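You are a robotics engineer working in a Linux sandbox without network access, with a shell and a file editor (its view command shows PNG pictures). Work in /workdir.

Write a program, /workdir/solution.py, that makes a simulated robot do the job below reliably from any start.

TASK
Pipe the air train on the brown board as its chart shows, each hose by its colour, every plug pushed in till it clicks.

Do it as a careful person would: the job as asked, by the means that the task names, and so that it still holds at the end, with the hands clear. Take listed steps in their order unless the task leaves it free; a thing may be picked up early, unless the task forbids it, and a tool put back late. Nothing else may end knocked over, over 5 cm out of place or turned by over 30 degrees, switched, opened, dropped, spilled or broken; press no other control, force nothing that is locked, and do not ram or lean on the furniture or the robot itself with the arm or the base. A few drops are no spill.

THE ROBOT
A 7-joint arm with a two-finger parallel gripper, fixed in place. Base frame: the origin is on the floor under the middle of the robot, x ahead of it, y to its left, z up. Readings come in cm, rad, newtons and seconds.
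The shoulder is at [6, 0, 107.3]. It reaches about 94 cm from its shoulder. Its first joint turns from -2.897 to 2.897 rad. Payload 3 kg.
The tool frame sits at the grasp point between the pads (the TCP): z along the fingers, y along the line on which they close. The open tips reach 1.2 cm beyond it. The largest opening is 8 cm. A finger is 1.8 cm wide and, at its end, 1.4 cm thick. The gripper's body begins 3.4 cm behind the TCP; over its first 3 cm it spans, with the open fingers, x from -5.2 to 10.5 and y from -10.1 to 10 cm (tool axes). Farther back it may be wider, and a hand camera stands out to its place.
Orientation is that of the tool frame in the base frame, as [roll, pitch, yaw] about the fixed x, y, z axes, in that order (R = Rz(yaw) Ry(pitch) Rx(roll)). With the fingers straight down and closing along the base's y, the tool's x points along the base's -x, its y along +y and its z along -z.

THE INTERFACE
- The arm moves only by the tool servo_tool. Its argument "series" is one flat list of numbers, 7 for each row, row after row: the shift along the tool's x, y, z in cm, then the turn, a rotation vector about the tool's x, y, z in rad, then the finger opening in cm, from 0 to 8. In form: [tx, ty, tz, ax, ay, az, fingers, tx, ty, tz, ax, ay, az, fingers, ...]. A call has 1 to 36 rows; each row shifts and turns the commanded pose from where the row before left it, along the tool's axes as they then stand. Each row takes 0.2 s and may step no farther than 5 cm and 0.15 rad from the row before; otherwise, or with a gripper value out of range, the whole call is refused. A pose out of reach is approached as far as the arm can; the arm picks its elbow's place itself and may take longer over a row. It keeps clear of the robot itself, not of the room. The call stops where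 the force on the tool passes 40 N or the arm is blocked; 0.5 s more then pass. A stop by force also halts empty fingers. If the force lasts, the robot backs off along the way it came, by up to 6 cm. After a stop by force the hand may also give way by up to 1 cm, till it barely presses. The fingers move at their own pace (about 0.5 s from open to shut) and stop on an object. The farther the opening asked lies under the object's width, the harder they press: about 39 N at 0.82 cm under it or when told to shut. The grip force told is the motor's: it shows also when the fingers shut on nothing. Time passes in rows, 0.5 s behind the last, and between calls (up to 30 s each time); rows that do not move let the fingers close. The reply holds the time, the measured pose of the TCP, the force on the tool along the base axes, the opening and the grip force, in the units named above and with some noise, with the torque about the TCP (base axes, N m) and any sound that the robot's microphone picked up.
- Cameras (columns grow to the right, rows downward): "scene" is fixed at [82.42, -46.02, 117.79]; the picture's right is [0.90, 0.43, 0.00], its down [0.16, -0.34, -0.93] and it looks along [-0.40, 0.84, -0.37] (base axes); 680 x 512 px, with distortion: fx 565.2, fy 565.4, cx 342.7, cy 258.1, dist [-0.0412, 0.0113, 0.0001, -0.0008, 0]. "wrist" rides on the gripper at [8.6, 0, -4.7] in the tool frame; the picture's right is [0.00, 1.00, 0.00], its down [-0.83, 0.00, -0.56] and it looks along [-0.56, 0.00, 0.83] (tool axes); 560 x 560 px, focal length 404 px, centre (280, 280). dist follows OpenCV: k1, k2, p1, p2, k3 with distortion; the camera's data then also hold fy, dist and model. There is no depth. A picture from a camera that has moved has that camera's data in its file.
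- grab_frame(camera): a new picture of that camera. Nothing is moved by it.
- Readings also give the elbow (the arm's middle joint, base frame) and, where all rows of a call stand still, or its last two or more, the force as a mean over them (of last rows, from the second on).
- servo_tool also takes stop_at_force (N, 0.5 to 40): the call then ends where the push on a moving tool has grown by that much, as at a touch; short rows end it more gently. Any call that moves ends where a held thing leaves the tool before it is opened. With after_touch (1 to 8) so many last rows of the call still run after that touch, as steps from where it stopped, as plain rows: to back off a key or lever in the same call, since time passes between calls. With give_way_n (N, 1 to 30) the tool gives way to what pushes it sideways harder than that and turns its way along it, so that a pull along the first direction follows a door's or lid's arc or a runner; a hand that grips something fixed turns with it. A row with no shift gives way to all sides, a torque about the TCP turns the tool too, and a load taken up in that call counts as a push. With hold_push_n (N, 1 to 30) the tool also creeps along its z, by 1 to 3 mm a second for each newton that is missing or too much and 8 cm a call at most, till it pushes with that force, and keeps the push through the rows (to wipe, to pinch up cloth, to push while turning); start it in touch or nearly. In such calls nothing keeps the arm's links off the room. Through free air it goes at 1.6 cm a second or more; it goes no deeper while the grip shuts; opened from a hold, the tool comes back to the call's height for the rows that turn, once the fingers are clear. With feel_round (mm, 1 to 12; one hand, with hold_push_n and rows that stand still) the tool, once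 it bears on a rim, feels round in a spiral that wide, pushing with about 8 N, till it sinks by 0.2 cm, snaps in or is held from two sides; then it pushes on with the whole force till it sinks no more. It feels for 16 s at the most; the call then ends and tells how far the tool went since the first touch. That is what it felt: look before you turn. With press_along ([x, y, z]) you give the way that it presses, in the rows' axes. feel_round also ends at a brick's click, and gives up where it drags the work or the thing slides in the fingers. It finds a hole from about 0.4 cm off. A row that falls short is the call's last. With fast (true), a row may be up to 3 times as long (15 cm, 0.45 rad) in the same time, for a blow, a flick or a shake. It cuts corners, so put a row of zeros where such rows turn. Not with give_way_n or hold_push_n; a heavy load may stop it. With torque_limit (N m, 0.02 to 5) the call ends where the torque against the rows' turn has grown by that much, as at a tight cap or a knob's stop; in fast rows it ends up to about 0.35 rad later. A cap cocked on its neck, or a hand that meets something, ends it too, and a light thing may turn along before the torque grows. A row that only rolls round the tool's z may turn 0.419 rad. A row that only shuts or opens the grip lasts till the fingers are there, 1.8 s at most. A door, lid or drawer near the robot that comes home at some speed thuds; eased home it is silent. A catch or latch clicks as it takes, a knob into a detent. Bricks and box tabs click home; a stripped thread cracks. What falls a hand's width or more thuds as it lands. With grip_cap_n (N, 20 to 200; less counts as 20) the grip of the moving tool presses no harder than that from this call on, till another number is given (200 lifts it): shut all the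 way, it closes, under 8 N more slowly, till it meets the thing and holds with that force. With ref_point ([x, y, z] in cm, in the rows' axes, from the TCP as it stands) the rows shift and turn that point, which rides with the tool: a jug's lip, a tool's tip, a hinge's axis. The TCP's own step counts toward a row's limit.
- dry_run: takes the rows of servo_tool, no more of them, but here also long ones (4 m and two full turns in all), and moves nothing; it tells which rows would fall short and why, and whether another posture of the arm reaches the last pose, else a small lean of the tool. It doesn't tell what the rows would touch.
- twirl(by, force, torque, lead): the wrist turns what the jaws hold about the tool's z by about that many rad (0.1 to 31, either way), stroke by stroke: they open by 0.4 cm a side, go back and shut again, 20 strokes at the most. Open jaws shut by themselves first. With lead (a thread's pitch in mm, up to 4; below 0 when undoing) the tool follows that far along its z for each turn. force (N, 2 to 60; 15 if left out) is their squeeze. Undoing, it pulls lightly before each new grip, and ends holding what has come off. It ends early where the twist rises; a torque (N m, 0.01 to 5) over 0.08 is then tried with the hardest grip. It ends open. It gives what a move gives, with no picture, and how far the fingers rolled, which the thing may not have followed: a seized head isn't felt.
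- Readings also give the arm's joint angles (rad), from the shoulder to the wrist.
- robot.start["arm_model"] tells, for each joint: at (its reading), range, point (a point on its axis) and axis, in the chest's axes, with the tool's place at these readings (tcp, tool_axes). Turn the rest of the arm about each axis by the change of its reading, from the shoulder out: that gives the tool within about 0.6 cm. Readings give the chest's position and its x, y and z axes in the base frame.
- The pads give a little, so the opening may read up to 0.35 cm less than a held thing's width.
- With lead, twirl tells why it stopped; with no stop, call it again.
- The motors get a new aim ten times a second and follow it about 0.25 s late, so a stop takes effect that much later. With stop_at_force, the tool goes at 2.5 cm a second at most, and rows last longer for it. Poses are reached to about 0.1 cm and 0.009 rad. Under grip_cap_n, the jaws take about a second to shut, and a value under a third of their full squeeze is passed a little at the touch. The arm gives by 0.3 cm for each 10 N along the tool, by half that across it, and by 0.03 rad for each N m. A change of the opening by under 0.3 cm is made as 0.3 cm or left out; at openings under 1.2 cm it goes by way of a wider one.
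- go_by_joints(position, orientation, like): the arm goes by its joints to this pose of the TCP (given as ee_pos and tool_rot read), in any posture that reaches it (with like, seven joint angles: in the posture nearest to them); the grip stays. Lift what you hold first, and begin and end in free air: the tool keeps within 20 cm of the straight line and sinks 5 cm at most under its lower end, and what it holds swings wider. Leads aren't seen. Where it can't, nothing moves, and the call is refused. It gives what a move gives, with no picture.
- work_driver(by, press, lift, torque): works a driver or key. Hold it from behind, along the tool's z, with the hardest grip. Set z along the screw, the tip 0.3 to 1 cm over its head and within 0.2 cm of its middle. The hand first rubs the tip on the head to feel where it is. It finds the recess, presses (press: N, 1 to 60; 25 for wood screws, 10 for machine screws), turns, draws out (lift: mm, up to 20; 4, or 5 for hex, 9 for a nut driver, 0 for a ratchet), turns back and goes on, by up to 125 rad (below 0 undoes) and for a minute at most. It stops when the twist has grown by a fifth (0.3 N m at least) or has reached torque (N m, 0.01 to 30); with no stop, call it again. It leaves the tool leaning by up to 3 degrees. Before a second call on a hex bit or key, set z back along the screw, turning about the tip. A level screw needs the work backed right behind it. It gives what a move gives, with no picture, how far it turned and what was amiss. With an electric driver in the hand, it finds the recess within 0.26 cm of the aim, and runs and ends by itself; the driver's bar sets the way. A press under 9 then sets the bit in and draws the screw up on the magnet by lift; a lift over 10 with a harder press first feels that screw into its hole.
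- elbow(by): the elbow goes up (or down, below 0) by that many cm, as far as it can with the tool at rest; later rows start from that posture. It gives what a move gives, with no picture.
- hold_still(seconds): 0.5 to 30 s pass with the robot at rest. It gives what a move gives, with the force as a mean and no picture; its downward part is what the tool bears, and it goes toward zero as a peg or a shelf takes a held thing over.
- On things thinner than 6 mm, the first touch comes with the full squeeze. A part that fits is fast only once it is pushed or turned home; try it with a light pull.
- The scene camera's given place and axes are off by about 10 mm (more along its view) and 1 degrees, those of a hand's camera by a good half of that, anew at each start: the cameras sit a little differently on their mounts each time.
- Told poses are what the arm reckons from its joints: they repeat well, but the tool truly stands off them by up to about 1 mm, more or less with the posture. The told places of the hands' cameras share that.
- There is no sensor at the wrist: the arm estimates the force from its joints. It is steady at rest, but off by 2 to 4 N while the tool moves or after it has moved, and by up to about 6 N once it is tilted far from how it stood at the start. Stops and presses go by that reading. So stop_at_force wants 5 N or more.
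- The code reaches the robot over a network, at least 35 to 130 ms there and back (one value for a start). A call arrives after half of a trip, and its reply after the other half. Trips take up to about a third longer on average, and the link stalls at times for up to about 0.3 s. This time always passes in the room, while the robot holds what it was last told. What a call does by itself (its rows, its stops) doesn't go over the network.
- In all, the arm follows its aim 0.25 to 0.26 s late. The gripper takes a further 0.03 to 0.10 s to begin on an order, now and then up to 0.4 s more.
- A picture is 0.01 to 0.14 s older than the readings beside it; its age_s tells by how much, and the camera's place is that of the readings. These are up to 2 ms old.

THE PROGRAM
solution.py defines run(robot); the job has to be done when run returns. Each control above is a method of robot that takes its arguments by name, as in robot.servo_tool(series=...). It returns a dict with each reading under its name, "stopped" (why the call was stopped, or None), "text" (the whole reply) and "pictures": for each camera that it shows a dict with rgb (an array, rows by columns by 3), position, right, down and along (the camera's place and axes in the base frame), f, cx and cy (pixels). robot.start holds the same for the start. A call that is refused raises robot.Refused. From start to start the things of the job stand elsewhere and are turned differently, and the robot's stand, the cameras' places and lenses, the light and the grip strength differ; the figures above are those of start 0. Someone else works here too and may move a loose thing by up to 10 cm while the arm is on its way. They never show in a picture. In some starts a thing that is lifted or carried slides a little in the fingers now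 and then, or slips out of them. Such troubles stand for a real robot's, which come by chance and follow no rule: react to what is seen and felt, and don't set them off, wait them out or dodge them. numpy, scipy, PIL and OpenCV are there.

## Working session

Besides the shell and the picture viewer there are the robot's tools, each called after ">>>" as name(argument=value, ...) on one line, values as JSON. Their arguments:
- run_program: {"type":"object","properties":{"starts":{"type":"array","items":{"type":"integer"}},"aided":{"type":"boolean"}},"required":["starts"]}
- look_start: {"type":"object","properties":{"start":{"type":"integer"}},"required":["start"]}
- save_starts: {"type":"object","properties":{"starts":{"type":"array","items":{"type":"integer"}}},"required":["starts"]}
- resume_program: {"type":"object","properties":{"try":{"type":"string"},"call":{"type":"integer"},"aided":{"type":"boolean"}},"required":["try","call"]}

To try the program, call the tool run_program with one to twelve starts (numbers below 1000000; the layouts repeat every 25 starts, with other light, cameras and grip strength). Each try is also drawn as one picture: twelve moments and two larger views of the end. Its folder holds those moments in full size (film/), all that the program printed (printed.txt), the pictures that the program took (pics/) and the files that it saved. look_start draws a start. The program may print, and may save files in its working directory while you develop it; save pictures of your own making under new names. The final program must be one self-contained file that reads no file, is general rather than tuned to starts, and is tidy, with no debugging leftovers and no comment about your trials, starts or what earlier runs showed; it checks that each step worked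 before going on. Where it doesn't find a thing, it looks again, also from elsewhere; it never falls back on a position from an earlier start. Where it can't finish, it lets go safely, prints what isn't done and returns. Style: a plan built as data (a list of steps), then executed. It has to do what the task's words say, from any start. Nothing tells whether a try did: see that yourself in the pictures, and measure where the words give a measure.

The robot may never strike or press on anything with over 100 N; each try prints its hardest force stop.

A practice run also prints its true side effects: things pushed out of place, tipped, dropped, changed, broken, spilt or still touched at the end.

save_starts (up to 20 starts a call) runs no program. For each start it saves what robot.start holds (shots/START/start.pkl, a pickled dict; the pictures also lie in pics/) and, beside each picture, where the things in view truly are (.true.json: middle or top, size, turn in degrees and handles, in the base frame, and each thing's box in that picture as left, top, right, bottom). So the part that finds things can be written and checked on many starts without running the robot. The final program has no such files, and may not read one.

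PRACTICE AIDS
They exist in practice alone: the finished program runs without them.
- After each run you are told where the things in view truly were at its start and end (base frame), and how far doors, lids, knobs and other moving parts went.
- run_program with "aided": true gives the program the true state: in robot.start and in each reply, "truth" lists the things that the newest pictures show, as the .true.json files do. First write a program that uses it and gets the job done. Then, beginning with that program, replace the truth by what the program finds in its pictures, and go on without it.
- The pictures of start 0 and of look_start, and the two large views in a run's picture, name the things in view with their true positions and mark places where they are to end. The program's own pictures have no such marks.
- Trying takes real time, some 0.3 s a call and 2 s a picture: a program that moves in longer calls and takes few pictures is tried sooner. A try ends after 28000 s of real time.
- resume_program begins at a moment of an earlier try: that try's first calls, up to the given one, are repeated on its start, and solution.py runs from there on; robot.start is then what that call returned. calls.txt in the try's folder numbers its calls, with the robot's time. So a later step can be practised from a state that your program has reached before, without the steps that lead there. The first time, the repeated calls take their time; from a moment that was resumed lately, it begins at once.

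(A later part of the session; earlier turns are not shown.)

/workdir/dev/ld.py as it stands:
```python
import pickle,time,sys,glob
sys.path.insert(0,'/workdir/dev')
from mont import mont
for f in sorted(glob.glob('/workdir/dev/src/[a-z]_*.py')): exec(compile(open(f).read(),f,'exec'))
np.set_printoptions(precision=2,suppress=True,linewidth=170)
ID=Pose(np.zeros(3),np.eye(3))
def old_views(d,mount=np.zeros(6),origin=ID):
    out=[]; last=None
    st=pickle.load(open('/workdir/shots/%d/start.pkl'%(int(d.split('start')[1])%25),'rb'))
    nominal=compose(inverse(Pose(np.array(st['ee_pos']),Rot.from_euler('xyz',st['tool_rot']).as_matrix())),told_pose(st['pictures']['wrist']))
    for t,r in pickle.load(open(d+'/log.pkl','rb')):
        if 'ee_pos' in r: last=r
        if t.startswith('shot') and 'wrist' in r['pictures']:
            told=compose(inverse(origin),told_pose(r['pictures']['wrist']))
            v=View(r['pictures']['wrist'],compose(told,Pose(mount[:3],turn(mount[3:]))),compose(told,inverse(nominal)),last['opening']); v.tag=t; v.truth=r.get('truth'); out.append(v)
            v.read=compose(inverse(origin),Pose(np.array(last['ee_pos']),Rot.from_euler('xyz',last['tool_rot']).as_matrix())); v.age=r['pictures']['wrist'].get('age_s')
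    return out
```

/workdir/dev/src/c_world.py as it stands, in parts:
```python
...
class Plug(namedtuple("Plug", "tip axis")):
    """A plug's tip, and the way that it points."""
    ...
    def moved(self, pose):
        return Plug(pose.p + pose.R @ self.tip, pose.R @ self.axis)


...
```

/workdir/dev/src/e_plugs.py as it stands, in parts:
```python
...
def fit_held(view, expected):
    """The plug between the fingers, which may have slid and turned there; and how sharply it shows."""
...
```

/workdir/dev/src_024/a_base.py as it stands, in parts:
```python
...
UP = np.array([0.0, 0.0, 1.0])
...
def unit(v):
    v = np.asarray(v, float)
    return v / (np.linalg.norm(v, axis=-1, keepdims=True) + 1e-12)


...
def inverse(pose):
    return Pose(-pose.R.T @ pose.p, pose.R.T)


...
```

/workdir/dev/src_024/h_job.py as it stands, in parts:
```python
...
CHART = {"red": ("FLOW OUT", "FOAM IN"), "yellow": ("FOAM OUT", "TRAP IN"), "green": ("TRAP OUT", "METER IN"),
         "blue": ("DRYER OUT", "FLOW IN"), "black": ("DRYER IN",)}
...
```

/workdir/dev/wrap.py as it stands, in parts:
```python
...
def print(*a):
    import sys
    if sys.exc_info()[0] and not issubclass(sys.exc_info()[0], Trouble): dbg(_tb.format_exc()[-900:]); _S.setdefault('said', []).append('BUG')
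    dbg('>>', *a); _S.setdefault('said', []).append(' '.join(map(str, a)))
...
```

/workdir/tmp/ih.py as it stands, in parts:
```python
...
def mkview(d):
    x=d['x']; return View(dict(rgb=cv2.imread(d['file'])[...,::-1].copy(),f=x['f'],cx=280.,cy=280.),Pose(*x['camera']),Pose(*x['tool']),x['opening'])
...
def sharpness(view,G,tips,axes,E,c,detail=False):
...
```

```bash
cd /workdir && sed -n 1,105p dev/src/j_work.py
```

```text
# ---------------------------------------------------------------- handling

# Tilts of a plug that sticks in its socket, in degrees: about the jaws' line and across it.
ROCKING = [(3, 0), (-3, 0), (0, 2.5), (0, -2.5), (6, 0), (-6, 0), (9, 0), (-9, 0)]


class Job(Planner):
    """Takes the plugs and seats them. Its way_back holds the poses by which a held hose can be put down."""

    def __init__(self, robot):
        super().__init__(robot)
        self.picks, self.way_back = {}, ()

    def reach_for(self, grasp, onward):
        """Brings the open hand before a grasp, in the posture from which it best goes on through those poses."""
        arm = self.arm
        lasts = arm.postures(onward[-1])[:4]
        if not lasts:
            raise NoWay("the arm can't reach where the hose is to go")
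        arm.grip(grasp.opening)
        postures = sorted(arm.entries(grasp.before, grasp.pose)[:8],
                          key=lambda q: arm.paths(q, [grasp.before, *onward], lasts)[0][1])
        for posture in postures:
            with suppress(NoWay):
                return arm.travel(grasp.before, postures=[posture])
        raise NoWay("the arm can't get to the hose")

    def close_on(self, grasp, least, most):
        """Moves in and shuts the fingers. A grasp that fails is not chosen again."""
        arm = self.arm
        self.missed.append(grasp)
        arm.line([Pose(grasp.pose.p - 1.5 * grasp.approach, grasp.pose.R)], stop_at_force=12)
        arm.line([grasp.pose], step=0.3, stop_at_force=12)
        if np.linalg.norm(arm.pose.p - grasp.pose.p) > 0.45:
            raise Trouble("the open hand stopped short of its grasp")
        arm.grip(0.0)
        if not least < arm.width < most:
            raise Trouble(f"the fingers closed to {arm.width:.2f} cm")
        self.missed = []

    def let_go(self, opening, way):
        """Opens the fingers and draws the hand back."""
        self.arm.grip(opening)
        self.way_back = ()
        self.arm.line([Pose(self.arm.pose.p - 6 * way, self.arm.pose.R)], step=1.0)

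    def move_hose(self, colour, tried):
        """Brings a hose whose plugs can't be grasped slantwise to a better place."""
        arm = self.arm
        handle, grasp, way = self.choose_move(colour, tried)
        tried.append(handle.point)
        self.reach_for(grasp, way[:-1])
        if misfit([arm.view()], colour, handle.point[None])[0] > 0.6:
            raise Trouble(f"the {colour} hose is no longer where it was")
        self.close_on(grasp, 0.25, 2 * handle.radius + 0.4)
        self.way_back = (way[0], grasp.pose)
        arm.travel(way[-2], [way[:-2]], hose=colour)
        arm.line([raised(way[-1], 0.1)], step=0.5, stop_at_force=10)
        self.ends[colour] = [end.moved(compose(way[-1], inverse(grasp.pose))) for end in self.ends[colour]]
        self.let_go(grasp.opening, unit(way[-1].R[:, 2] - UP * (way[-1].p[2] < 3)))

    def carry_ways(self, grasp, plug, goal):
        """Lists of key poses that take a grasped plug upright and toward the goal, ever farther from the units."""
        hangs = plug.axis[2] < -0.7
        first = Pose(grasp.pose.p + (1.7 * UP if hangs else -4 * grasp.way), grasp.pose.R)
        facing = grasp.way if hangs else -plug.axis
        R = upright(plug.moved(inverse(grasp.pose)), np.arctan2(-facing[0], facing[1]), UP).R
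        s, d, z = first.p
        before_board = np.clip(s, BOARD[0] - 12, BOARD[1] + 12)
        for front, higher in [(-8.5, 0), (-11.5, 0), (-14.5, 0), (-14.5, 6), (-18, 0), (-18, 10)][1 - hangs:]:
            height = max(goal.p[2], z) + higher
            place = np.array([s, np.clip(d, min(front, -14.5), front) if s == before_board or d < front else d, height])
            yield [first, *[Pose(np.r_[place[:2], z], first.R)] * int(hangs), Pose(place, R),
                   *[Pose(np.array([before_board, front, height]), R)] * int(s != before_board),
                   Pose(np.array([goal.p[0], min(goal.p[1], front), height]), goal.R)]

    def in_hand(self, colour, view, expected):
        """The held plug in the tool's axes. Along the line of sight, only a large change is believed."""
        to_tool, expected = inverse(view.tool), Plug(expected.tip * [1, 0, 1], unit(expected.axis * [1, 0, 1]))

        def prior(plug):
            plug = plug.moved(to_tool)
            return [plug.at(2.6)[1] / 0.4, *(plug.axis - expected.axis) / [0.03, 0.06, 0.03]]

        guess = expected.moved(view.tool)
        tips = guess.tip + np.outer(np.linspace(-1.5, 2.0, 36), guess.axis)
        slid = Plug(tips[likeness([view], colour, tips, np.tile(guess.axis, (36, 1))).argmax()], guess.axis)
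        plug, _ = max((fit_plug([view], colour, x, prior) for x in (guess, slid)), key=lambda fit: fit[1])
        held, ray = plug.moved(to_tool), unit(plug.tip - view.camera.p) @ view.tool.R
        if likeness([view], colour, *plug) < 0.55 or not 2.85 < held.tip @ held.axis < 4.5:
            raise Trouble(f"the {colour} plug doesn't sit right in the fingers")
        deeper = (held.tip - expected.tip) @ ray
        if abs(deeper) < 0.7:
            held = Plug(held.tip - deeper * ray, unit([expected.axis[0], held.axis[1] / 2, expected.axis[2]]))
        return held

    def unplug(self, colour):
        """Takes the hose's one seated plug out again and lays the hose on the table, to begin anew."""
        arm, pick = self.arm, next(self.picks[socket] for socket in CHART[colour] if socket in self.seated)
        if pick.hang is not None:
            self.awkward.append(hanging_place(pick.socket, pick.yaw, pick.hang))
        grasp = plug_grasp(seat(pick.socket), heading(pick.yaw), SLANT, 2.2)
        down = plug_grasp(self.resting_places(colour, 0 if pick.hang is None else pick.hang[0])[0], -UP).pose
```

```bash
cd /workdir && cat dev/src/e_plugs.py; cat tmp/i5.py; cat dev/rp.py dev/resume.py tmp/ed.py
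```

```text
# ---------------------------------------------------------------- finding plugs and hoses

def stencil(backs, sides):
    return np.array([(back, side) for back in backs for side in sides], float)


# Spots on and round a plug's picture (back from the tip, sideways), and what they should show.
LOOKS = [("brass", True, 0.2, stencil([0.2, 0.6, 1.0], [0])),
         ("either", False, 0.15, np.r_[stencil([0.3, 0.8], [-0.6, 0.6]), stencil([-0.55], [-0.2, 0.2])]),
         ("own", True, 0.35, stencil([1.7, 2.3, 2.9, 3.5], [-0.52, 0, 0.52])),
         ("own", False, 0.15, np.r_[stencil([1.9, 2.6, 3.3], [-1.1, 1.1]), stencil([4.35, 5.0], [-0.8, 0.8])]),
         ("own", True, 0.15, stencil([4.2, 4.8, 5.5, 6.2], [0]))]


def sphere(count):
    z = np.linspace(-1, 1, count + 2)[1:-1]
    angle = np.arange(count) * np.pi * (3 - np.sqrt(5))
    return np.c_[np.sqrt(1 - z * z) * np.cos(angle), np.sqrt(1 - z * z) * np.sin(angle), z]


def likeness(views, colour, tips, axes):
    """How much each of these places looks like a plug of that colour, from 0 to 1."""
    tips, axes = np.atleast_2d(tips, axes)
    total = np.zeros(len(tips))
    for kind, present, weight, spots in LOOKS:
        agree, seen = np.full(len(tips), 0.05), np.full(len(tips), 0.1)
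        for view in views:
            sideways = unit(np.cross(axes, tips - view.camera.p))
            uv, _, clear = view.sight(tips[:, None] - spots[:, :1] * axes[:, None] + spots[:, 1:] * sideways[:, None])
            wanted = {"brass": ["brass"], "own": [colour], "either": ["brass", colour]}[kind]
            shown = np.max([sample(view.paint(c), uv) for c in wanted], axis=0)
            agree += (clear * (shown if present else 1 - shown)).mean(1)
            seen += clear.mean(1)
        total += weight * np.log(0.05 + 0.95 * agree / seen)
    return np.exp(total)


def carve(views, colour, box, least, step=0.35):
    """Points of the box at which all views that see them show the colour, and how thick it is there."""
    points = lattice(box, step)
    thick, seen = np.zeros((2, len(points)))
    for view in views:
        uv, depth, clear = view.sight(points)
        here = sample(view.thickness(colour), uv) * depth / view.focal
        keep = ~clear | (here > least)
        points, thick, seen = points[keep], (thick + clear * np.minimum(here, 0.8))[keep], (seen + clear)[keep]
    keep = (seen >= min(2, len(views))) & (gap(points, OPAQUE) > 0)
    return points[keep], (thick / np.maximum(seen, 1))[keep]


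def peaks(points, values, apart, most):
    """The points of highest value that lie no closer together than apart."""
    points, out = points[np.argsort(-values)], []
    while len(points) and len(out) < most:
        out.append(points[0])
        points = points[np.linalg.norm(points - points[0], axis=1) > apart]
    return np.reshape(out, (-1, 3))


def outline(plug, view):
    """Points on the plug's outline in this view, their outward directions, and which are brass."""
    sideways = unit(np.cross(plug.axis, plug.at(2.4) - view.camera.p))
    nearer = np.cross(plug.axis, sideways)
    rows = []
    for side in (-1, 1):
        rows += [(back, side * PIN_RADIUS, 0, side, True) for back in np.linspace(0.25, 1.0, 5)]
        rows += [(back, side * BODY_RADIUS, 0, side, False) for back in np.linspace(1.6, 3.5, 11)]
        rows += [(back, side * (0.505 - 0.125 * (back - BODY_END)), 0, side, False) for back in (4.1, 4.3, 4.5)]
        rows += [(0, side * w, 0.2, 0, True) for w in (0.03, 0.08, 0.13)]
        rows += [(PIN_END, side * w, 0.72, 0, False) for w in (0.42, 0.5, 0.58)]
    back, lateral, rim, side, brass = np.array(rows).T
    facing = np.sign((view.camera.p - plug.at(back)) @ plug.axis)
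    bulge = -facing * np.sqrt(np.maximum(rim ** 2 - lateral ** 2, 0))
    points = plug.at(back) + lateral[:, None] * sideways + bulge[:, None] * nearer
    return points, side[:, None] * sideways + (side == 0)[:, None] * plug.axis, brass > 0


def edges_near(plug, view, colour, reach):
    """Where the picture's edges lie next to the plug's outline: pixels, normals and their weights."""
    points, outward, brass = outline(plug, view)
    uv, depth, clear = view.sight(points)
    normals = unit(view.project(points + 0.1 * outward)[0] - uv)
    span = max(2.0, reach * view.focal / depth.mean())
    offsets = np.arange(-span - 1, span + 1.1, 0.5)
    lines = uv[:, None] + normals[:, None] * offsets[:, None]
    level = np.where(brass[:, None], sample(view.chroma("brass"), lines), sample(view.chroma(colour), lines))
    inside = np.where(brass, sample(view.paint("brass"), uv - normals * min(span, 4)),
                      sample(view.paint(colour), uv - normals * min(span, 4)))
    fall = level[:, :-2] - level[:, 2:]
    k, line = 1 + fall[:, 1:-1].argmax(1), np.arange(len(uv))
    before, top, after = fall[line, k - 1], fall[line, k], fall[line, k + 1]
    shift = offsets[k + 1] + 0.25 * np.clip((before - after) / np.minimum(before - 2 * top + after, -1e-6), -1, 1)
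    weight = clear * (top >= np.maximum(before, after)) * ramp(top, 0.035, 0.05) * (0.4 + 0.6 * inside)
    return uv + normals * shift[:, None], normals, weight


def fit_plug(views, colour, plug):
    """The plug moved till its outline lies on the edges in the views."""
    for reach in (0.3, 0.2, 0.1, 0.05):
        edges = [edges_near(plug, view, colour, reach) for view in views]
        start, across = plug, frame(plug.axis, np.roll(plug.axis, 1) * [1, -1, 1] + 0.01)[:, :2]

        def shifted(x):
            axis = unit(start.axis + across @ x[3:])
            return Plug(start.at(2.4) + x[:3] + 2.4 * axis, axis)

        def misses(x):
            moved = shifted(x)
            return np.concatenate([weight * ((view.project(outline(moved, view)[0])[0] - uv) * normals).sum(1)
                                   for view, (uv, normals, weight) in zip(views, edges)] + [x * 1.5])

        plug = shifted(least_squares(misses, np.zeros(5), loss="cauchy", f_scale=0.5 + 3 * reach, max_nfev=8).x)
    return plug


def rim(back, left, right, *radii):
    """Spots on a round edge: back from the tip, sideways, and toward the camera with the plug's face shown or not."""
    sides = np.linspace(left, right, 5)
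    return np.column_stack([np.full(5, back), sides, *(np.sign(r) * np.sqrt(r * r - sides ** 2) for r in radii)])


# The edges of a plug in the fingers, each with its weight: those across it, and those along it.
RIMS = [(1.5, rim(0.04, -0.13, 0.13, -0.2, 0.2)), (1.5, rim(PIN_END, -0.18, 0.18, PIN_RADIUS, 0.72)),
        (1.0, rim(3.72, -0.25, 0.25, 0.74, 0.74)),
        *((weight, rim(back, 0.35 * side, 0.6 * side, shown, abs(shown))) for side in (-1, 1)
          for weight, back, shown in [(1.0, 1.42, -0.72), (0.8, 1.43, 0.72), (0.7, 3.72, 0.74)])]
FLANKS = [(0.55, np.linspace([back, side * r, 0, 0], [back + 0.5, side * (r - taper), 0, 0], 5)) for side in (-1, 1)
          for back, r, taper in [(0.15, PIN_RADIUS, 0), (0.7, PIN_RADIUS, 0), (1.7, 0.745, 0), (4.1, 0.47, 0.06)]]


def sharpness(view, blur, tips, axes):
    """How sharply the picture shows the edges of an upright plug at each of these places, on a log scale."""
    image = cv2.GaussianBlur(view.rgb.astype(np.float32), (0, 0), blur) / white_of(view.rgb).astype(np.float32)
    toward = view.camera.p - tips + PIN_END * axes
    sideways, shown = unit(np.cross(axes, toward)), (toward * axes).sum(1) > 0
    spans, total = np.stack([-axes, sideways, np.cross(sideways, axes)], 1), 0.0
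    for edges, slope in zip([RIMS, FLANKS], np.gradient(np.log(image + 0.06), axis=(0, 1))):
        for weight, spots in edges:
            points = tips[:, None] + np.where(shown[:, None, None], spots[:, :3], spots[:, [0, 1, 3]]) @ spans
            step = cv2.remap(slope, view.project(points)[0].astype(np.float32), None, cv2.INTER_LINEAR).mean(1)
            total += weight * np.log1p(np.linalg.norm(step, axis=1) * blur / 0.024)
    return total


def fit_held(view, expected):
    """The plug between the fingers, which may have slid and turned there; and how sharply it shows."""
    ray, random = unit(expected.at(2.4) - view.camera.p), np.random.default_rng(0)
    across = frame(expected.axis, ray).T[:2]

    def changed(x):
        axes = unit(expected.axis + x[:, 3:] @ across)
        return expected.at(2.4) + x[:, :3] @ [ray, across[1], expected.axis] + 2.4 * axes, axes

    tries = random.normal(0, [0.35, 0.08, 0.6, 0.15, 0.04], (4000, 5)) * random.choice([0.4, 1, 1.5], (4000, 1))
    for scale in 0.7 ** np.arange(9):
        sharp = sharpness(view, max(0.8, 2 * scale), *changed(tries))
        score = sharp - 0.2 * np.log1p((tries / [0.15, 0.12, 0.2, 0.05, 0.03]) ** 2).sum(1)
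        best = tries[np.argsort(-score)[:max(5, int(60 * scale))]]
        steps = scale * random.normal(0, [0.2, 0.05, 0.06, 0.07, 0.025], (1200, 5))
        tries = np.vstack([best, random.choice(best, 1200) + steps])
    return Plug(*(x[0] for x in changed(best))), sharp.max()


def best_near(views, colour, plug, spread):
    """The most plug-like place round the given one, by a random search that narrows."""
    random = np.random.default_rng(0)
    middle, axis = plug.at(2.4), plug.axis
    for scale in spread * 0.65 ** np.arange(5):
        axes = np.vstack([axis, unit(axis + random.normal(0, 0.4 * scale, (120, 3)))])
        middles = np.vstack([middle, middle + random.normal(0, scale, (120, 3))])
        top = np.argsort(-likeness(views, colour, middles + 2.4 * axes, axes))[:6]
        middle, axis = middles[top].mean(0), unit(axes[top].mean(0))
    return Plug(middle + 2.4 * axis, axis)


def find_plugs(views, colour, box):
    """The plugs of that colour that lie or hang in the box, the clearest first."""
    points, thick = carve(views, colour, box, 0.3)
    for view in views:
        uv, depth, clear = view.sight(points)
        to_brass = cv2.distanceTransform((view.paint("brass") < 0.5).astype(np.uint8), cv2.DIST_L2, 3)
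        thick = thick - 0.2 * (clear & (sample(to_brass, uv) * depth / view.focal > 2.2))
    axes = np.repeat(sphere(150)[:120], 3, axis=0)
    guesses = []
    for middle in peaks(points, thick, 0.9, 40):
        tips = middle + np.tile([2.0, 2.6, 3.2], 120)[:, None] * axes
        score = likeness(views, colour, tips, axes)
        guesses.append((score.max(), Plug(tips[score.argmax()], axes[score.argmax()])))
    found = []
    for score, plug in sorted(guesses, key=lambda g: -g[0])[:10]:
        if score > 0.4 and all(np.linalg.norm(plug.at(2.6) - other.at(2.6)) > 1.1 for _, other in found):
            plug = fit_plug(views, colour, best_near(views, colour, plug, 0.4))
            found.append((likeness(views, colour, *plug)[0], plug))
    plugs = []
    for score, plug in sorted(found, key=lambda f: -f[0]):
        if score > 0.68 and all(np.linalg.norm(plug.at(2.6) - other.at(2.6)) > 1.35 for other in plugs):
            plugs.append(plug)
    return plugs


def misfit(views, colour, points):
    """How badly each point fits the middle line of a hose of that colour, from 0 to 1."""
    total, seen = np.full(points.shape[:-1], 0.14), np.full(points.shape[:-1], 0.3)
    for view in views:
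        uv, depth, clear = view.sight(points)
        thick = (sample(view.thickness(colour), uv) - 0.5) * depth / view.focal
        off = np.maximum(np.maximum(HOSE_RADIUS - thick, thick - 0.9), 0)
        weight = clear * (1 - 0.8 * sample(view.foreign(colour), uv))
        total += weight * off ** 2 / (off ** 2 + 0.3 ** 2)
        seen += weight
    return total / seen


BENDS = np.array([(size * np.cos(angle), size * np.sin(angle))
                  for size, count in [(0, 1), (0.1, 6), (0.22, 10), (0.38, 14), (0.58, 18)]
                  for angle in np.linspace(0, 2 * np.pi, count, endpoint=False)])


def trace(views, colour, start, direction):
    """The hose's middle line from start on, a point for each cm, by a search that keeps its best tries."""
    lines = start + lattice((-0.15, 0.15) * 3, 0.15)[:, None]
    ways, costs = np.tile(direction, (len(lines), 1)), np.zeros(len(lines))
    least, best = 0.0, start[None]
    while lines.shape[1] <= HOSE_LENGTH and costs.min() < least + 4:
        across = unit(np.cross(ways, [0.01, 0.02, 1.0]))
        onward = unit(ways[:, None] + BENDS @ np.stack([across, np.cross(ways, across)], 1))
        points = lines[:, -1:] + onward
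        sunk = np.maximum(0.25 - gap(points, OPAQUE + [BOARD, TABLE_TOP]), 0)
        total = costs[:, None] + misfit(views, colour, points) + misfit(views, colour, points - onward / 2) - 0.9
        total += 0.9 * (BENDS ** 2).sum(1) + 3 * sunk + 0.03 * np.clip(points[..., 2], 0, 1.2)
        i, j = np.unravel_index(np.argsort(total, axis=None)[:1500], total.shape)
        unlike = np.sort(np.unique(np.round(np.c_[points[i, j], onward[i, j]] / 0.2), axis=0, return_index=True)[1])
        i, j = i[unlike[:120]], j[unlike[:120]]
        lines, ways, costs = np.concatenate([lines[i], points[i, j][:, None]], 1), onward[i, j], total[i, j]
        if costs[0] < least:
            least, best = costs[0], lines[0]
    return best


class End(namedtuple("End", "plug line")):
    """A loose plug (None where it doesn't show), and the hose's middle line from there on."""

    @property
    def balls(self):
        """Points along plug and hose, each with its radius."""
        rows = [(*point, HOSE_RADIUS) for point in self.line]
        for back, radius in [(0.3, 0.3), (1.9, 0.75), (2.6, 0.75), (3.3, 0.75), (4.2, 0.45)] if self.plug else []:
            rows.append((*self.plug.at(back), radius))
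        return np.array(rows)

    def without_stretch(self, balls, middle):
        """The balls that aren't on this plug or hose within 5 cm either way from that point of it."""
        spine = np.vstack([self.plug.at(np.arange(5.0)), self.line]) if self.plug else self.line
        k = np.linalg.norm(spine - middle, axis=1).argmin()
        spine = spine[max(0, k - 5):k + 6]
        return balls[cKDTree(np.linspace(spine[:-1], spine[1:], 5).reshape(-1, 3)).query(balls[:, :3])[0] > 0.5]

    @property
    def hang(self):
        """If this lying plug were held upright, where the other one would hang: to the right, ahead and up.

        The hose tends to the shape in which it lies, and the other plug's weight bends it.
        """
        steps = np.vstack([-self.plug.axis, np.diff(self.line, axis=0)])
        bearings = np.unwrap(np.arctan2(steps[:, 1], steps[:, 0]))
        rest = leans = bearings[0] - bearings[1:]
        if len(rest) < HOSE_LENGTH - 2:
            return np.array([np.copysign(HANG_ASIDE, rest[:27][-1]), 0, -HANG_LOWER])
        lengths = np.r_[np.ones(len(rest) - 1), 2.4]
        for _ in range(100):
            moments = np.cumsum((lengths * np.sin(leans))[::-1])[::-1]
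            leans = 0.7 * leans + 0.3 * (rest + np.cumsum(moments) / HOSE_STIFFNESS)
        hang = np.array([0.88 * lengths @ np.sin(leans), 0, lengths @ np.cos(leans) + 0.3])
        return np.clip(hang, (-8.5, 0, -12), (8.5, 0, -4))

    def moved(self, pose):
        return End(self.plug and self.plug.moved(pose), pose.p + self.line @ pose.R.T)


def find_line(views, colour, box):
    """The longest stretch of a hose of that colour that shows in the box."""
    points, _ = carve(views, colour, box, 0.12, 0.4)
    points = points[gap(points, OPAQUE + COLUMNS + [BOARD, CHART_STAND]) > 1.5]
    if colour == "black":
        inland = (points[:, 0] > TABLE_TOP[0] + 3) & (points[:, 1] > TABLE_TOP[2] + 2)
        points = points[inland & (np.linalg.norm(points - PUMP_OUTLET, axis=1) < HOSE_LENGTH - 5)]
    ways, lines = sphere(200), [points[:0]]
    for seed in peaks(points, -misfit(views, colour, points), 5.0, 3):
        way = ways[misfit(views, colour, seed + np.multiply.outer([-2, -1, 1, 2], ways)).sum(0).argmin()]
        lines.append(np.vstack([trace(views, colour, seed, -way)[::-1], trace(views, colour, seed, way)[1:]]))
    return max(lines, key=lambda line: (misfit(views, colour, line) < 0.3).sum())


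def find_ends(views, colour, box, solids, most):
    """The loose ends of that colour's hose in the box."""
    ends = []
    for plug in find_plugs(views, colour, box):
        if len(ends) == most or gap(plug.at(2.6), solids) < 0.2 or plug.axis[2] > 0.7:
            continue
        if ends:
            apart = np.linalg.norm(ends[0].line - plug.at(SLEEVE_END), axis=1)
            if apart[-3:].min() > 2 if len(apart) > HOSE_LENGTH - 2 else apart.min() < 1:
                continue
        line = trace(views, colour, plug.at(SLEEVE_END), -plug.axis)
        ends += [End(plug, line)] if len(line) > 8 else []
    return ends


def hidden_by(views, colour, ends):
    """About how many cm of a hose the one of that colour covers in the views."""
    points, hidden, seen = ends[0].line, 0.0, 0.1
    for view in views:
        uv, _, clear = view.sight(points)
        hidden, seen = hidden + clear * sample(view.paint(colour), uv), seen + clear
    return (hidden / seen).sum()
exec(open('/workdir/tmp/ih.py').read().replace('def sharpness','def sharp0').replace('sharpness(view,G','sharp0(view,G'))
cv2.setNumThreads(1)
def fit(v,ex,P):
    p,s=fit_held(v,ex.moved(v.tool)); return p,s,(0,0)
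j=int(sys.argv[1]); t=time.time(); o=evaluate(D,P,j); print((time.time()-t)/len(D)); up=o[:,4]<8; report(o[up]); report(o[~up])
z=o[:,4]==0; print('dth where tilt 0',np.median(o[z,7]),'tilt err upright rms',np.sqrt((o[up,3]**2).mean()),'old',np.sqrt((o[up,8]**2).mean()))
for d,r in zip(D,o):
    if abs(r[0])>0.3 or abs(r[3])>3.5 or abs(r[2])>0.35 or r[5]<13: print(d['name'],d['colour'],r)
print(np.percentile(o[up,5],[1,5,25,50,75,95]),np.percentile(o[~up,5],[1,5,25,50,75,95]),np.percentile(o[:,9],[1,5,25,50]))
# replay helper: R=Run('runs/016_start0'); R.view(k); job,seen=R.job(event_index)
exec(open('/workdir/dev/ld2.py').read())
import os
class FakeRobot:
    class Refused(Exception): pass
    def __init__(s,start): s.start=start
class Run:
    def __init__(s,d):
        if not d.startswith('/'): d='/workdir/runs/'+d.replace('runs/','')
        s.d=d; s.log=pickle.load(open(d+'/log.pkl','rb')); s.files=sorted([f for f in glob.glob(d+'/pics/*_wrist.png') if not os.path.basename(f).startswith('000')],key=lambda f:int(os.path.basename(f).split('_')[0]))
        s.start=s.log.get('start') or pickle.load(open('/workdir/shots/%d/start.pkl'%(int(d.split('start')[1])%25),'rb'))
    def view(s,k):
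        x=s.log['views'][k]; v=View(dict(rgb=cv2.imread(s.files[k])[...,::-1].copy(),f=x['f'],cx=280.,cy=280.),Pose(*x['camera']),Pose(*x['tool']),x['opening']); v.index=k; v.truth=x['truth']; v.origin=Pose(*x['origin']); return v
    def sights(s): return [e for e in s.log['events'] if e[0]=='sight']
    def mk(s,st):
        j=Job(FakeRobot(s.start)); j.arm.work_in(Pose(*st['origin'])); j.seated=set(st['seated']); j.hanging.update(st['hanging']); j.awkward=st.get('awkward',[]); j.picks={p[0]:Pick(None,0,None,*p) for c,p in st.get('picks',{}).items()}; j.arm.arches=dict(st['arches']); j.under=st['under']
        j.ends={c:[End(p and Plug(*p),l) for p,l in es] for c,es in st['ends'].items()}
        j.arm.mount=Pose(*st['mount']); j.arm.reading=dict(s.start,**st['reading']); j.arm.opening=st['opening']
        return j
    def located(s,v0):
        "job as after the locate whose first view is v0"
        e=[e for e in s.log['events'] if e[0]=='located' and e[2] and e[2][0]==v0][0]
        return s.mk(e[3]),e[1],[s.view(k) for k in e[2]]
    def sighted(s,v0):
        e=[e for e in s.sights() if e[2] and e[2][0]==v0][0]
        return s.mk(e[4]),e[1],[s.view(k) for k in e[2]],e[3]
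    def mont(s,ks,out='/workdir/tmp/m.png',cols=4,scale=0.6): mont([s.files[k] for k in ks],out,cols,scale)

class SimRobot:
    "kinematic stand-in: joints follow orders"
    class Refused(Exception): pass
    def __init__(s,start,q,verbose=True):
        s.start=start; s.k=Kinematics(start,SAME); s.q=np.array(q,float); s.w=8.; s.verbose=verbose; s.moves=[]
        p,R,_,_=s.k.forward(s.q); s.pose=Pose(p[0],R[0])
    def ik(s,pose):
        for _ in range(15):
            e,J=s.k._miss(s.q[None],pose.p,pose.R); w=np.array([1,1,1,30,30,30.]); e,J=e[0,:6]*w,J[0,:6]*w[:,None]
            s.q=np.clip(s.q-np.linalg.solve(J.T@J+np.eye(7),J.T@e),s.k.low,s.k.high)
        s.pose=pose
    def reply(s): return {'ee_pos':s.pose.p,'tool_rot':Rot.from_matrix(s.pose.R).as_euler('xyz'),'joint angles':s.q.copy(),'opening':s.w,'stopped':None,'text':''}
    def go_by_joints(s,position,orientation,like):
        s.moves.append((s.q.copy(),np.array(like)))
        s.q=np.array(like); s.ik(Pose(np.array(position),Rot.from_euler('xyz',orientation).as_matrix()))
        if s.verbose: print('   go',s.q.round(2),np.round(position,1))
        return s.reply()
    def servo_tool(s,series,**k):
        for r in np.reshape(series,(-1,7)): s.ik(compose(s.pose,Pose(r[:3],turn(r[3:6])))); s.w=max(r[6],1.38)
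        return s.reply()
    def hold_still(s,seconds): return s.reply()
def simulate(j,start,verbose=True):
    j.arm.robot=SimRobot(start,j.arm.joints,verbose); j.arm.reading=j.arm.robot.reply(); return j.arm.robot
# usage: python dev/resume.py RUN V0 [experiment.py]  -> solution.py that resumes at the 'locate' whose first view is V0
import sys,pickle,base64,glob
run,v0=sys.argv[1],int(sys.argv[2])
log=pickle.load(open('/workdir/runs/%s/log.pkl'%run,'rb'))
ev=[e for e in log['events'] if e[0]=='locate' and e[2]['v']==v0][0]
st=ev[2]
src=''.join(open(f).read() for f in sorted(glob.glob('/workdir/dev/src/[a-z]_*.py')))
stub='''
import pickle as _p, base64 as _b
_ST=_p.loads(_b.b64decode(%r))
def resumed(robot):
    st=_ST; j=Job(robot); j.arm.work_in(Pose(*st['origin'])); j.seated=set(st['seated']); j.hanging.update(st['hanging']); j.awkward=st.get('awkward',[]); j.picks={p[0]:Pick(None,0,None,*p) for c,p in st.get('picks',{}).items()}; j.arm.arches=dict(st['arches']); j.under=st['under']
    j.ends={c:[End(p and Plug(*p),l) for p,l in es] for c,es in st['ends'].items()}
    j.arm.mount=Pose(*st['mount']); j.arm.opening=st['opening']; j.arm.camera_offsets=[Pose(*x) for x in st['offsets']]; _S['arm']=j.arm
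    return j
def run(robot):
    job=resumed(robot); order=job.order()
    execute(job,[*(Step(f"pipe the {c} hose",Job.pipe,(c,),5) for c in order),*(Step(f"check the {c} hose",Job.inspect,(c,),3) for c in order),Step("park",Job.park,(),2)])
    print('left',[s for c in CHART for s in job.free_sockets(c)])
'''%base64.b64encode(pickle.dumps(st))
exp=open(sys.argv[3]).read() if len(sys.argv)>3 else ''
open('/workdir/solution.py','w').write(src+stub+exp+open('/workdir/dev/wrap.py').read())
print('resume try',run,'call',st['n'],'colour',ev[1])
def sub(f,a,b):
    f='/workdir/dev/src/'+f+'.py' if '/' not in f else f
    s=open(f).read(); assert s.count(a)==1,(f,a,s.count(a)); open(f,'w').write(s.replace(a,b))
def cut(f,a,b,new):
    f='/workdir/dev/src/'+f+'.py' if '/' not in f else f
    s=open(f).read(); i=s.index(a); j=s.index(b,i) if b else len(s); open(f,'w').write(s[:i]+new+s[j:])
```

```bash
cd /workdir && cat dev/ld2.py; cat tmp/ih.py | head -60; (timeout 560 python tmp/i5.py 0 > tmp/o1.txt 2>&1 &); timeout 560 python tmp/i5.py 1 > tmp/o2.txt 2>&1; sleep 3; cat tmp/o1.txt tmp/o2.txt
```

```text
exec(open('/workdir/dev/ld.py').read())
def draw(v,plugs,size=None):
    im=np.ascontiguousarray(v.rgb[...,::-1]); k=1
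    if size:
        c=np.clip(v.project(plugs[0].at(2.4))[0].astype(int)-size//2,0,560-size); k=400/size
        im=cv2.resize(im[c[1]:c[1]+size,c[0]:c[0]+size],(400,400),interpolation=cv2.INTER_CUBIC)
    else: c=np.zeros(2)
    for p in plugs:
        for x in v.project(outline(p,v)[0])[0]: cv2.circle(im,tuple((((x-c+0.5)*k-0.5)*8).astype(int).tolist()),6,(255,255,0),-1,cv2.LINE_AA,3)
    return im
def truth_plugs(v,origin,colour):
    return [origin.R.T@(np.array(t['centre'])-origin.p) for t in v.truth if t['name']==colour+' hose plug']
exec(open('/workdir/dev/rp.py').read())
import time,sys
np.set_printoptions(precision=2,suppress=True,linewidth=200)
D=pickle.load(open('/workdir/tmp/ds.pkl','rb'))
def mkview(d):
    x=d['x']; return View(dict(rgb=cv2.imread(d['file'])[...,::-1].copy(),f=x['f'],cx=280.,cy=280.),Pose(*x['camera']),Pose(*x['tool']),x['opening'])
P=dict(tip=0.0,tipr=0.2,root=1.4,front=1.41,fr=0.72,back=3.73,br=0.74,pin=0.275,body=0.745,c=0.03,blur=0.8,floor=0.06,near=1.44,wt=1.5,wr=1.5,wf=1,wn=0,wp=0.6,wb=0.6,grey=0,greyb=0)
def edges(P):
    def arc(back,r,a,b,open_,hidden,r2=None):
        s=np.linspace(a,b,5); return np.c_[np.full(5,back),s,open_*np.sqrt(r*r-s*s),hidden*np.sqrt((r2 or r)**2-s*s)]
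    def flank(b0,b1,r0,r1): return np.c_[np.linspace(b0,b1,5),np.linspace(r0,r1,5),np.zeros((5,2))]
    rims=[arc(P['tip'],P['tipr'],-0.13,0.13,-1,1),arc(P['root'],P['pin'],-0.18,0.18,1,1,P['fr']),
          *(arc(P['front'],P['fr'],0.36*s,0.6*s,-1,1) for s in(-1,1)),
          arc(P['back'],P['br'],-0.25,0.25,1,1),*(arc(P['back'],P['br'],0.35*s,0.62*s,1,1) for s in(-1,1))]
    rims+=[arc(P['near'],P['fr'],a,b,1,1) for a,b in[(-0.6,-0.35),(0.35,0.6)]]
    fl=[flank(b0,b1,s*r0,s*r1) for s in(-1,1) for b0,b1,r0,r1 in[(0.15,0.65,P['pin'],P['pin']),(0.7,1.15,P['pin'],P['pin']),(1.7,2.2,P['body'],P['body']),(4.1,4.6,0.47,0.41)]]
    return np.array(rims+fl),np.array([1]*len(rims)+[0]*len(fl)),np.array([P['wt'],P['wr'],P['wf'],P['wf'],1,0.7,0.7,P['wn'],P['wn']]+[P['wp'],P['wp'],P['wb'],0.4]*2)
def slopes(view,blur,floor):
    L=np.log(cv2.GaussianBlur(view.rgb.astype(np.float32),(0,0),blur)/white_of(view.rgb).astype(np.float32)+np.float32(floor))
    return np.gradient(L,axis=(1,0))
def sharpness(view,G,tips,axes,E,c,detail=False):
    S,kind,w=E
    toward=view.camera.p-tips+1.4*axes; facing=(toward*axes).sum(1)
    side=unit(np.cross(axes,toward)); near=np.cross(side,axes)
    nn=np.where(facing[:,None,None]>0,S[...,2],S[...,3])
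    pts=tips[:,None,None]-S[...,:1]*axes[:,None,None]+S[...,1:2]*side[:,None,None]+nn[...,None]*near[:,None,None]
    uv=view.project(pts)[0].astype(np.float32)
    out=np.zeros(uv.shape[:2])
    for k in(0,1):
        g=cv2.remap(G[k],uv[:,kind==k].reshape(len(uv),-1,2),None,cv2.INTER_LINEAR).reshape(len(uv),-1,5,3)
        g=g.mean(2); br=(S[kind==k,0,0]<1.405)[:,None]
        out[:,kind==k]=np.linalg.norm(g-np.where(br,P['grey'],P['greyb'])*g.mean(-1,keepdims=True),axis=-1)
    if detail: return out,uv
    return np.log(out+c)@w
def fit(view,expected,P,seed=0):
    E=edges(P); ex=expected.moved(view.tool)
    ray=unit(ex.at(2.4)-view.camera.p); B=frame(ex.axis,ray)
    def mk(x):
        axes=unit(ex.axis+x[:,3:]@B[:,:2].T); mid=ex.at(2.4)+x[:,:3]@np.array([ray,B[:,1],ex.axis])-0.74*x[:,3:4]*ex.axis
        return mid+2.4*axes,axes
    rnd=np.random.default_rng(seed); wide=np.array([0.35,0.08,0.6,0.15,0.04]); fine=np.array(P.get('fine',[0.2,0.05,0.05,0.07,0.025]))
    x=rnd.normal(0,wide,(4000,5))*rnd.choice([0.4,1,1.5],(4000,1)); x[0]=0
    for i,scale in enumerate(P.get('rate',0.7)**np.arange(P.get('its',9))):
        G=slopes(view,max(P['blur'],2.0*scale),P['floor']) if 2*scale/0.7>P['blur'] else G
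        sc=sharpness(view,G,*mk(x),E,P['c']*min(1,P['blur']/2/scale))-P.get('prior',0.5)*np.log1p((x/[0.15,0.12,0.2,0.05,0.03])**2).sum(1)
        top=np.argsort(-sc)[:max(5,int(60*scale))]; best=x[top]; s=sc[top[0]]
        x=np.vstack([best,best[rnd.integers(len(best),size=1200)]+rnd.normal(0,fine*scale,(1200,5))])
    t,a=mk(best.mean(0,keepdims=True) if np.ptp(best[:,2])<0.05 else best[:1]); return Plug(t[0],a[0]),s,sharpness(view,G,t,a,E,0,True)
def evaluate(D,P,jolt=0):
    out=[]
    for i,d in enumerate(D):
        v=mkview(d); ex=Plug(*d['exp']); ex=Plug(ex.tip*[1,0,1],unit(ex.axis*[1,0,1]))
        if jolt:
            r=np.random.default_rng(i); a=turn([0,r.uniform(-.25,.25),0])@ex.axis; ex=Plug(ex.at(3.2)+r.uniform(-.6,.6,3)*[1,0,1]+3.2*a,a)
        p,s,(g,uv)=fit(v,ex,P); h=p.moved(inverse(v.tool)); B=frame(h.axis,np.array([1.,0,-1]))
        tilt=np.degrees(np.arccos(-p.axis[2])); old=Plug(*d['held'])
        out.append([*((h.at(2.4)-d['centre'])@B),tilt-d['tilt'],d['tilt'],s,((old.at(2.4)-d['centre'])@B)[0],np.degrees(np.arctan2(h.axis[2],h.axis[0])-np.arctan2(old.axis[2],old.axis[0])),np.degrees(np.arccos(-(v.tool.R@old.axis)[2]))-d['tilt'],likeness([v],d['colour'],*p)[0]])
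    return np.array(out)
def report(o):
    big=o[:,4]>8
numpy/_core/fromnumeric.py:3860: RuntimeWarning: Mean of empty slice.
  return _methods._mean(a, axis=axis, dtype=dtype,
numpy/_core/_methods.py:144: RuntimeWarning: invalid value encountered in scalar divide
  ret = ret.dtype.type(ret / rcount)
0.2611381247502948
median [ 0.02  0.02 -0.02] mad [0.09 0.07 0.05] tilt(signed) med nan mad nan dth 0.2 mad 1.8 bad 4 of 273
median [ 0.02  0.02 -0.01] mad [0.08 0.07 0.07] tilt(signed) med -0.5 mad 1.2 dth 0.5 mad 1.7 bad 8 of 163
dth where tilt 0 1.2140621370618665 tilt err upright rms 1.2787727153856687 old 2.035876710524203
20:5:115 black [ 0.    0.11 -0.05 -3.55 90.   29.76 -0.1   3.34 -0.21  0.81]
22:10:157 blue [-0.09  0.05  0.   -7.59 99.   25.95  0.17  5.67 -1.91  0.92]
22:10:183 black [-0.02  0.13 -0.1  -4.08 90.   28.26  0.01  4.71  0.63  0.82]
22:4:80 blue [-0.16  0.   -0.14 -7.96 22.   31.25 -0.21  6.71 -2.42  0.94]
22:4:96 green [-0.07 -0.15 -0.12 -4.04 66.   27.26 -0.21  2.28 -1.49  0.94]
22:4:139 red [-0.78 -0.03 -0.33  3.69  2.   28.64 -0.22  6.73  0.29  0.73]
22:6:62 green [ 0.3   0.   -0.11 -0.95  3.   37.22  0.19  1.23 -2.7   0.86]
22:6:72 blue [  0.7    0.01  -0.19  -2.22  16.    30.67   0.67  12.9  -13.82   0.93]
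22:6:73 blue [  0.55  -0.02  -0.15  -5.92  16.    30.67   0.69   9.64 -13.86   0.87]
24:11:49 red [-0.01 -0.13  0.06 -5.74 89.   29.99  0.01  5.98  0.25  0.93]
24:11:129 yellow [-3.44  0.04  0.96  5.64  2.   22.96 -3.61 -0.42  0.74  0.5 ]
24:11:237 blue [-0.28 -0.03 -0.04  5.44  3.   30.05 -1.54  8.06 -1.86  0.87]
24:14:121 black [ 0.02 -0.02  0.04  3.84  0.   36.9   0.07  4.05  0.31  0.92]
24:9:84 black [-0.11 -0.03 -0.03 -4.59 90.   28.35  0.02  5.29  0.69  0.91]
[29.55 32.02 33.78 35.19 36.61 38.44] [25.19 26.48 28.26 30.56 34.77 39.21] [0.76 0.84 0.89 0.92]
numpy/_core/fromnumeric.py:3860: RuntimeWarning: Mean of empty slice.
  return _methods._mean(a, axis=axis, dtype=dtype,
numpy/_core/_methods.py:144: RuntimeWarning: invalid value encountered in scalar divide
  ret = ret.dtype.type(ret / rcount)
0.25717129565160207
median [ 0.02  0.02 -0.02] mad [0.09 0.07 0.05] tilt(signed) med nan mad nan dth 0.2 mad 2.1 bad 4 of 273
median [ 0.01  0.02 -0.01] mad [0.09 0.07 0.07] tilt(signed) med -0.5 mad 1.3 dth 0.5 mad 2.0 bad 8 of 163
dth where tilt 0 1.1744357158587924 tilt err upright rms 1.4266012734697464 old 2.035876710524203
20:5:115 black [-0.01  0.11 -0.05 -3.57 90.   29.75 -0.1   3.36 -0.21  0.81]
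22:10:63 green [ 0.03  0.09 -0.17 -4.12 90.   26.15  0.19  3.61 -0.5   0.94]
22:10:173 black [-0.13  0.08 -0.04 -3.66 90.   29.86 -0.02  5.13  1.47  0.84]
22:10:183 black [-0.05  0.13 -0.1  -4.11 90.   28.21  0.01  4.74  0.63  0.82]
22:4:80 blue [-0.16  0.02 -0.13 -7.58 22.   31.14 -0.21  6.69 -2.42  0.94]
22:4:96 green [-0.06 -0.15 -0.12 -4.08 66.   27.26 -0.21  2.32 -1.49  0.93]
22:4:119 green [-0.11 -0.01 -0.16 -5.37 30.   29.62  0.02  7.5  -0.14  0.94]
22:4:139 red [-0.79 -0.03 -0.33  3.73  2.   28.64 -0.22  6.77  0.29  0.73]
22:6:62 green [ 0.34  0.   -0.12 -0.79  3.   37.23  0.19  1.49 -2.7   0.86]
24:11:49 red [-0.01 -0.13  0.06 -5.85 89.   29.98  0.01  6.09  0.25  0.93]
24:11:129 yellow [ -2.58   0.04   0.27  11.18   2.    23.78  -3.48 -12.01   0.74   0.71]
24:11:237 blue [-0.29 -0.03 -0.04  5.31  3.   30.05 -1.54  7.93 -1.86  0.87]
24:14:53 green [-0.2   0.03 -0.05 -3.81 90.   27.02 -0.    4.25  0.43  0.93]
24:14:63 green [-0.12  0.05 -0.09 -9.17 89.   25.32  0.16  7.38 -1.8   0.9 ]
24:14:121 black [ 0.01 -0.02  0.04  3.87  0.   36.89  0.07  4.08  0.31  0.91]
24:9:84 black [-0.11 -0.03 -0.03 -4.61 90.   28.33  0.02  5.3   0.69  0.91]
[29.54 32.02 33.78 35.2  36.62 38.44] [25.19 26.48 28.24 30.49 34.85 39.22] [0.76 0.83 0.89 0.92]
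```

```bash
cd /workdir && cat > tmp/i6.py <<'E'
exec(open('/workdir/tmp/ih.py').read().replace('def sharpness','def sharp0').replace('sharpness(view,G','sharp0(view,G'))
rows=[]
for d in D:
    if d['tilt']>1: continue
    v=mkview(d); ex=Plug(*d['exp']); ex=Plug(ex.tip*[1,0,1],unit(ex.axis*[1,0,1]))
    p,s=fit_held(v,ex.moved(v.tool)); h=p.moved(inverse(v.tool)); up=-UP@v.tool.R
    th=lambda a:np.degrees(np.arctan2(a[2],a[0]))
    rows.append((d['colour'],d['tilt'],th(h.axis)-th(up),np.degrees(h.axis[1]-up[1]),th(ex.axis)-th(up),s,v.tool.p[1]))
for c in CHART:
  for t in (0,1):
    x=np.array([r[2:] for r in rows if r[0]==c and r[1]==t]); print(c,t,len(x),x.mean(0),x.std(0))
x=np.array([r[2:] for r in rows]); 
for m in (x[:,4]<-5,x[:,4]>-5): print(m.sum(),x[m].mean(0),x[m].std(0))
E
python tmp/i6.py
```

```text
red 0 12 [ 0.7   0.13  0.02 35.21 -5.75] [0.95 0.19 0.2  1.99 4.17]
red 1 31 [ 0.66  0.2   0.02 36.38 -4.56] [1.41 0.62 0.28 1.42 4.23]
yellow 0 6 [ 1.45 -0.1   0.08 33.32 -5.06] [0.8  0.14 0.05 1.52 4.26]
yellow 1 29 [ 1.31 -0.08  0.04 33.65 -4.85] [1.21 0.39 0.21 1.39 4.22]
green 0 8 [ 1.2   0.19 -0.09 34.67 -4.86] [0.47 0.3  0.22 1.14 4.27]
green 1 14 [ 0.24  0.05  0.09 34.24 -4.9 ] [1.37 0.65 0.2  1.07 4.24]
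blue 0 5 [ 0.81  0.12 -0.08 34.01 -5.91] [0.6  0.1  0.13 0.91 4.18]
blue 1 18 [ 0.86  0.16  0.08 35.52 -3.59] [1.51 0.48 0.18 1.22 3.99]
black 0 7 [ 1.33  0.14 -0.06 36.95 -4.58] [1.3  0.27 0.22 0.82 4.21]
black 1 14 [ 1.21 -0.12 -0.08 37.22 -5.16] [1.44 0.75 0.15 1.57 4.21]
68 [ 0.91  0.09 -0.01 35.05 -9.24] [1.28 0.54 0.25 1.94 0.14]
76 [ 0.96  0.05  0.05 35.37 -0.77] [1.34 0.49 0.18 1.83 0.18]
```

```bash
cd /workdir && grep -n "def ramp" -A4 dev/src/d_view.py; grep -n "shell\|finger_points\|PALM\b" dev/src/*.py | cut -c1-140; cat tmp/t5.py; cat dev/show.sh dev/build.sh
```

```text
11:def ramp(x, at, width):
12-    return np.clip((x - at) / width + 0.5, 0, 1)
13-
14-
15-def sample(image, uv):
dev/src/f_arm.py:102:        hand = placed(np.vstack([PALM[::3], finger_points(self.width)[::3], shell(WRIST_BOX, 6.0), *load]), p, R)
dev/src/g_grasp.py:26:        fingers, palm = placed(finger_points(self.opening), p[:2], self.pose.R), placed(PALM, p, self.pose.R)
dev/src/g_grasp.py:53:    lowest = placed(finger_points(opening), *pose)[:, 2].min()
dev/src/h_job.py:50:        if gap(placed(np.vstack([PALM, finger_points(8)]), *pose), np.vstack([arm.solids, *arm.arch_boxes()])).min() < 1
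dev/src/i_choose.py:21:        free, obstacles, hand, options = self.free_sockets(colour), self.obstacles(), np.vstack([PALM, finger_points(
exec(open('/workdir/dev/rp.py').read())
import sys
L=pickle.load(open('/workdir/tmp/layouts.pkl','rb'))
def G(r): return 'skew %d way %s slant %.0f open %.1f %s %.0f hang %s'%(r.skew,r.grasp.way.round(1),np.degrees(np.arcsin(skewed(r.plug,r.grasp.way,r.skew).axis @ r.grasp.pose.R[:, 2])),r.grasp.opening,r.socket,np.degrees(r.yaw),None if r.hang is None else r.hang.round(1))
if __name__=='__main__' and 'NOMAIN' not in globals():
  for k in map(int,sys.argv[1:]):
    o,H=L[k]
    j=Job(FakeRobot(pickle.load(open('/workdir/shots/%d/start.pkl'%k,'rb')))); j.arm.work_in(Pose(*o))
    j.ends={c:[End(p and Plug(*p),l) for p,l in es] if c!='black' else [] for c,es in H.items()}
    print('start',k,j.arm.kinematics.shoulder)
    for c in ['red','yellow','green','blue']:
        t=time.time(); r=j.choose_pick(c,4.6); t1=time.time()-t
        P=' '.join('%+.0f:%.1f %s %.0f'%(e.hang[0],x[0],x[1],np.degrees(x[2])) for e in j.ends[c] if e.plug for x in [j.placement(c,HELD,e.hang)])
        if r: print('  ',c,P,'|',G(r),'%.1fs'%t1)
        else:
            try:
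                t=time.time(); r=j.choose_move(c,[]); print('  ',c,P,'| MOVE %+.0f arc'%r[0].wanted.hang[0], r[0].arc, r[0].point[:2].round(), 'by', (r[2][-1].p - r[1].pose.p)[:2].round(), 'turn %.0f' % np.degrees(Rot.from_matrix(r[2][-1].R @ r[1].pose.R.T).as_rotvec()[2]),'top %.0f'%max(x.p[2] for x in r[2]),'%.1f+%.1fs'%(t1,time.time()-t))
            except Trouble as e: print('  ',c,P,e,time.time()-t)
        j.seated|=set(CHART[c]); j.ends[c]=[]; j.arm.arches[c]=arch(*[SOCKETS[x]+3.4*UP for x in CHART[c]])
#!/bin/sh
# compact dbg view: dev/show.sh RUN [from [to]]
grep -v "clicked into" /workdir/runs/$1/dbg.txt | sed -E 's/ +/ /g; s/\[ /[/g; s/ \]/]/g; s/, /,/g; s/stopped in row [0-9]+: //; s/the force on the tool changed by as much as was asked.*ro /touch /' | cut -c1-${W:-190} | sed -n "${2:-1},${3:-\$}p"
#!/bin/sh
cd /workdir; cat dev/src/[a-z]_*.py > solution.py; [ "$1" = final ] || cat dev/wrap.py >> solution.py; python3 -m py_compile solution.py && wc -l solution.py
```

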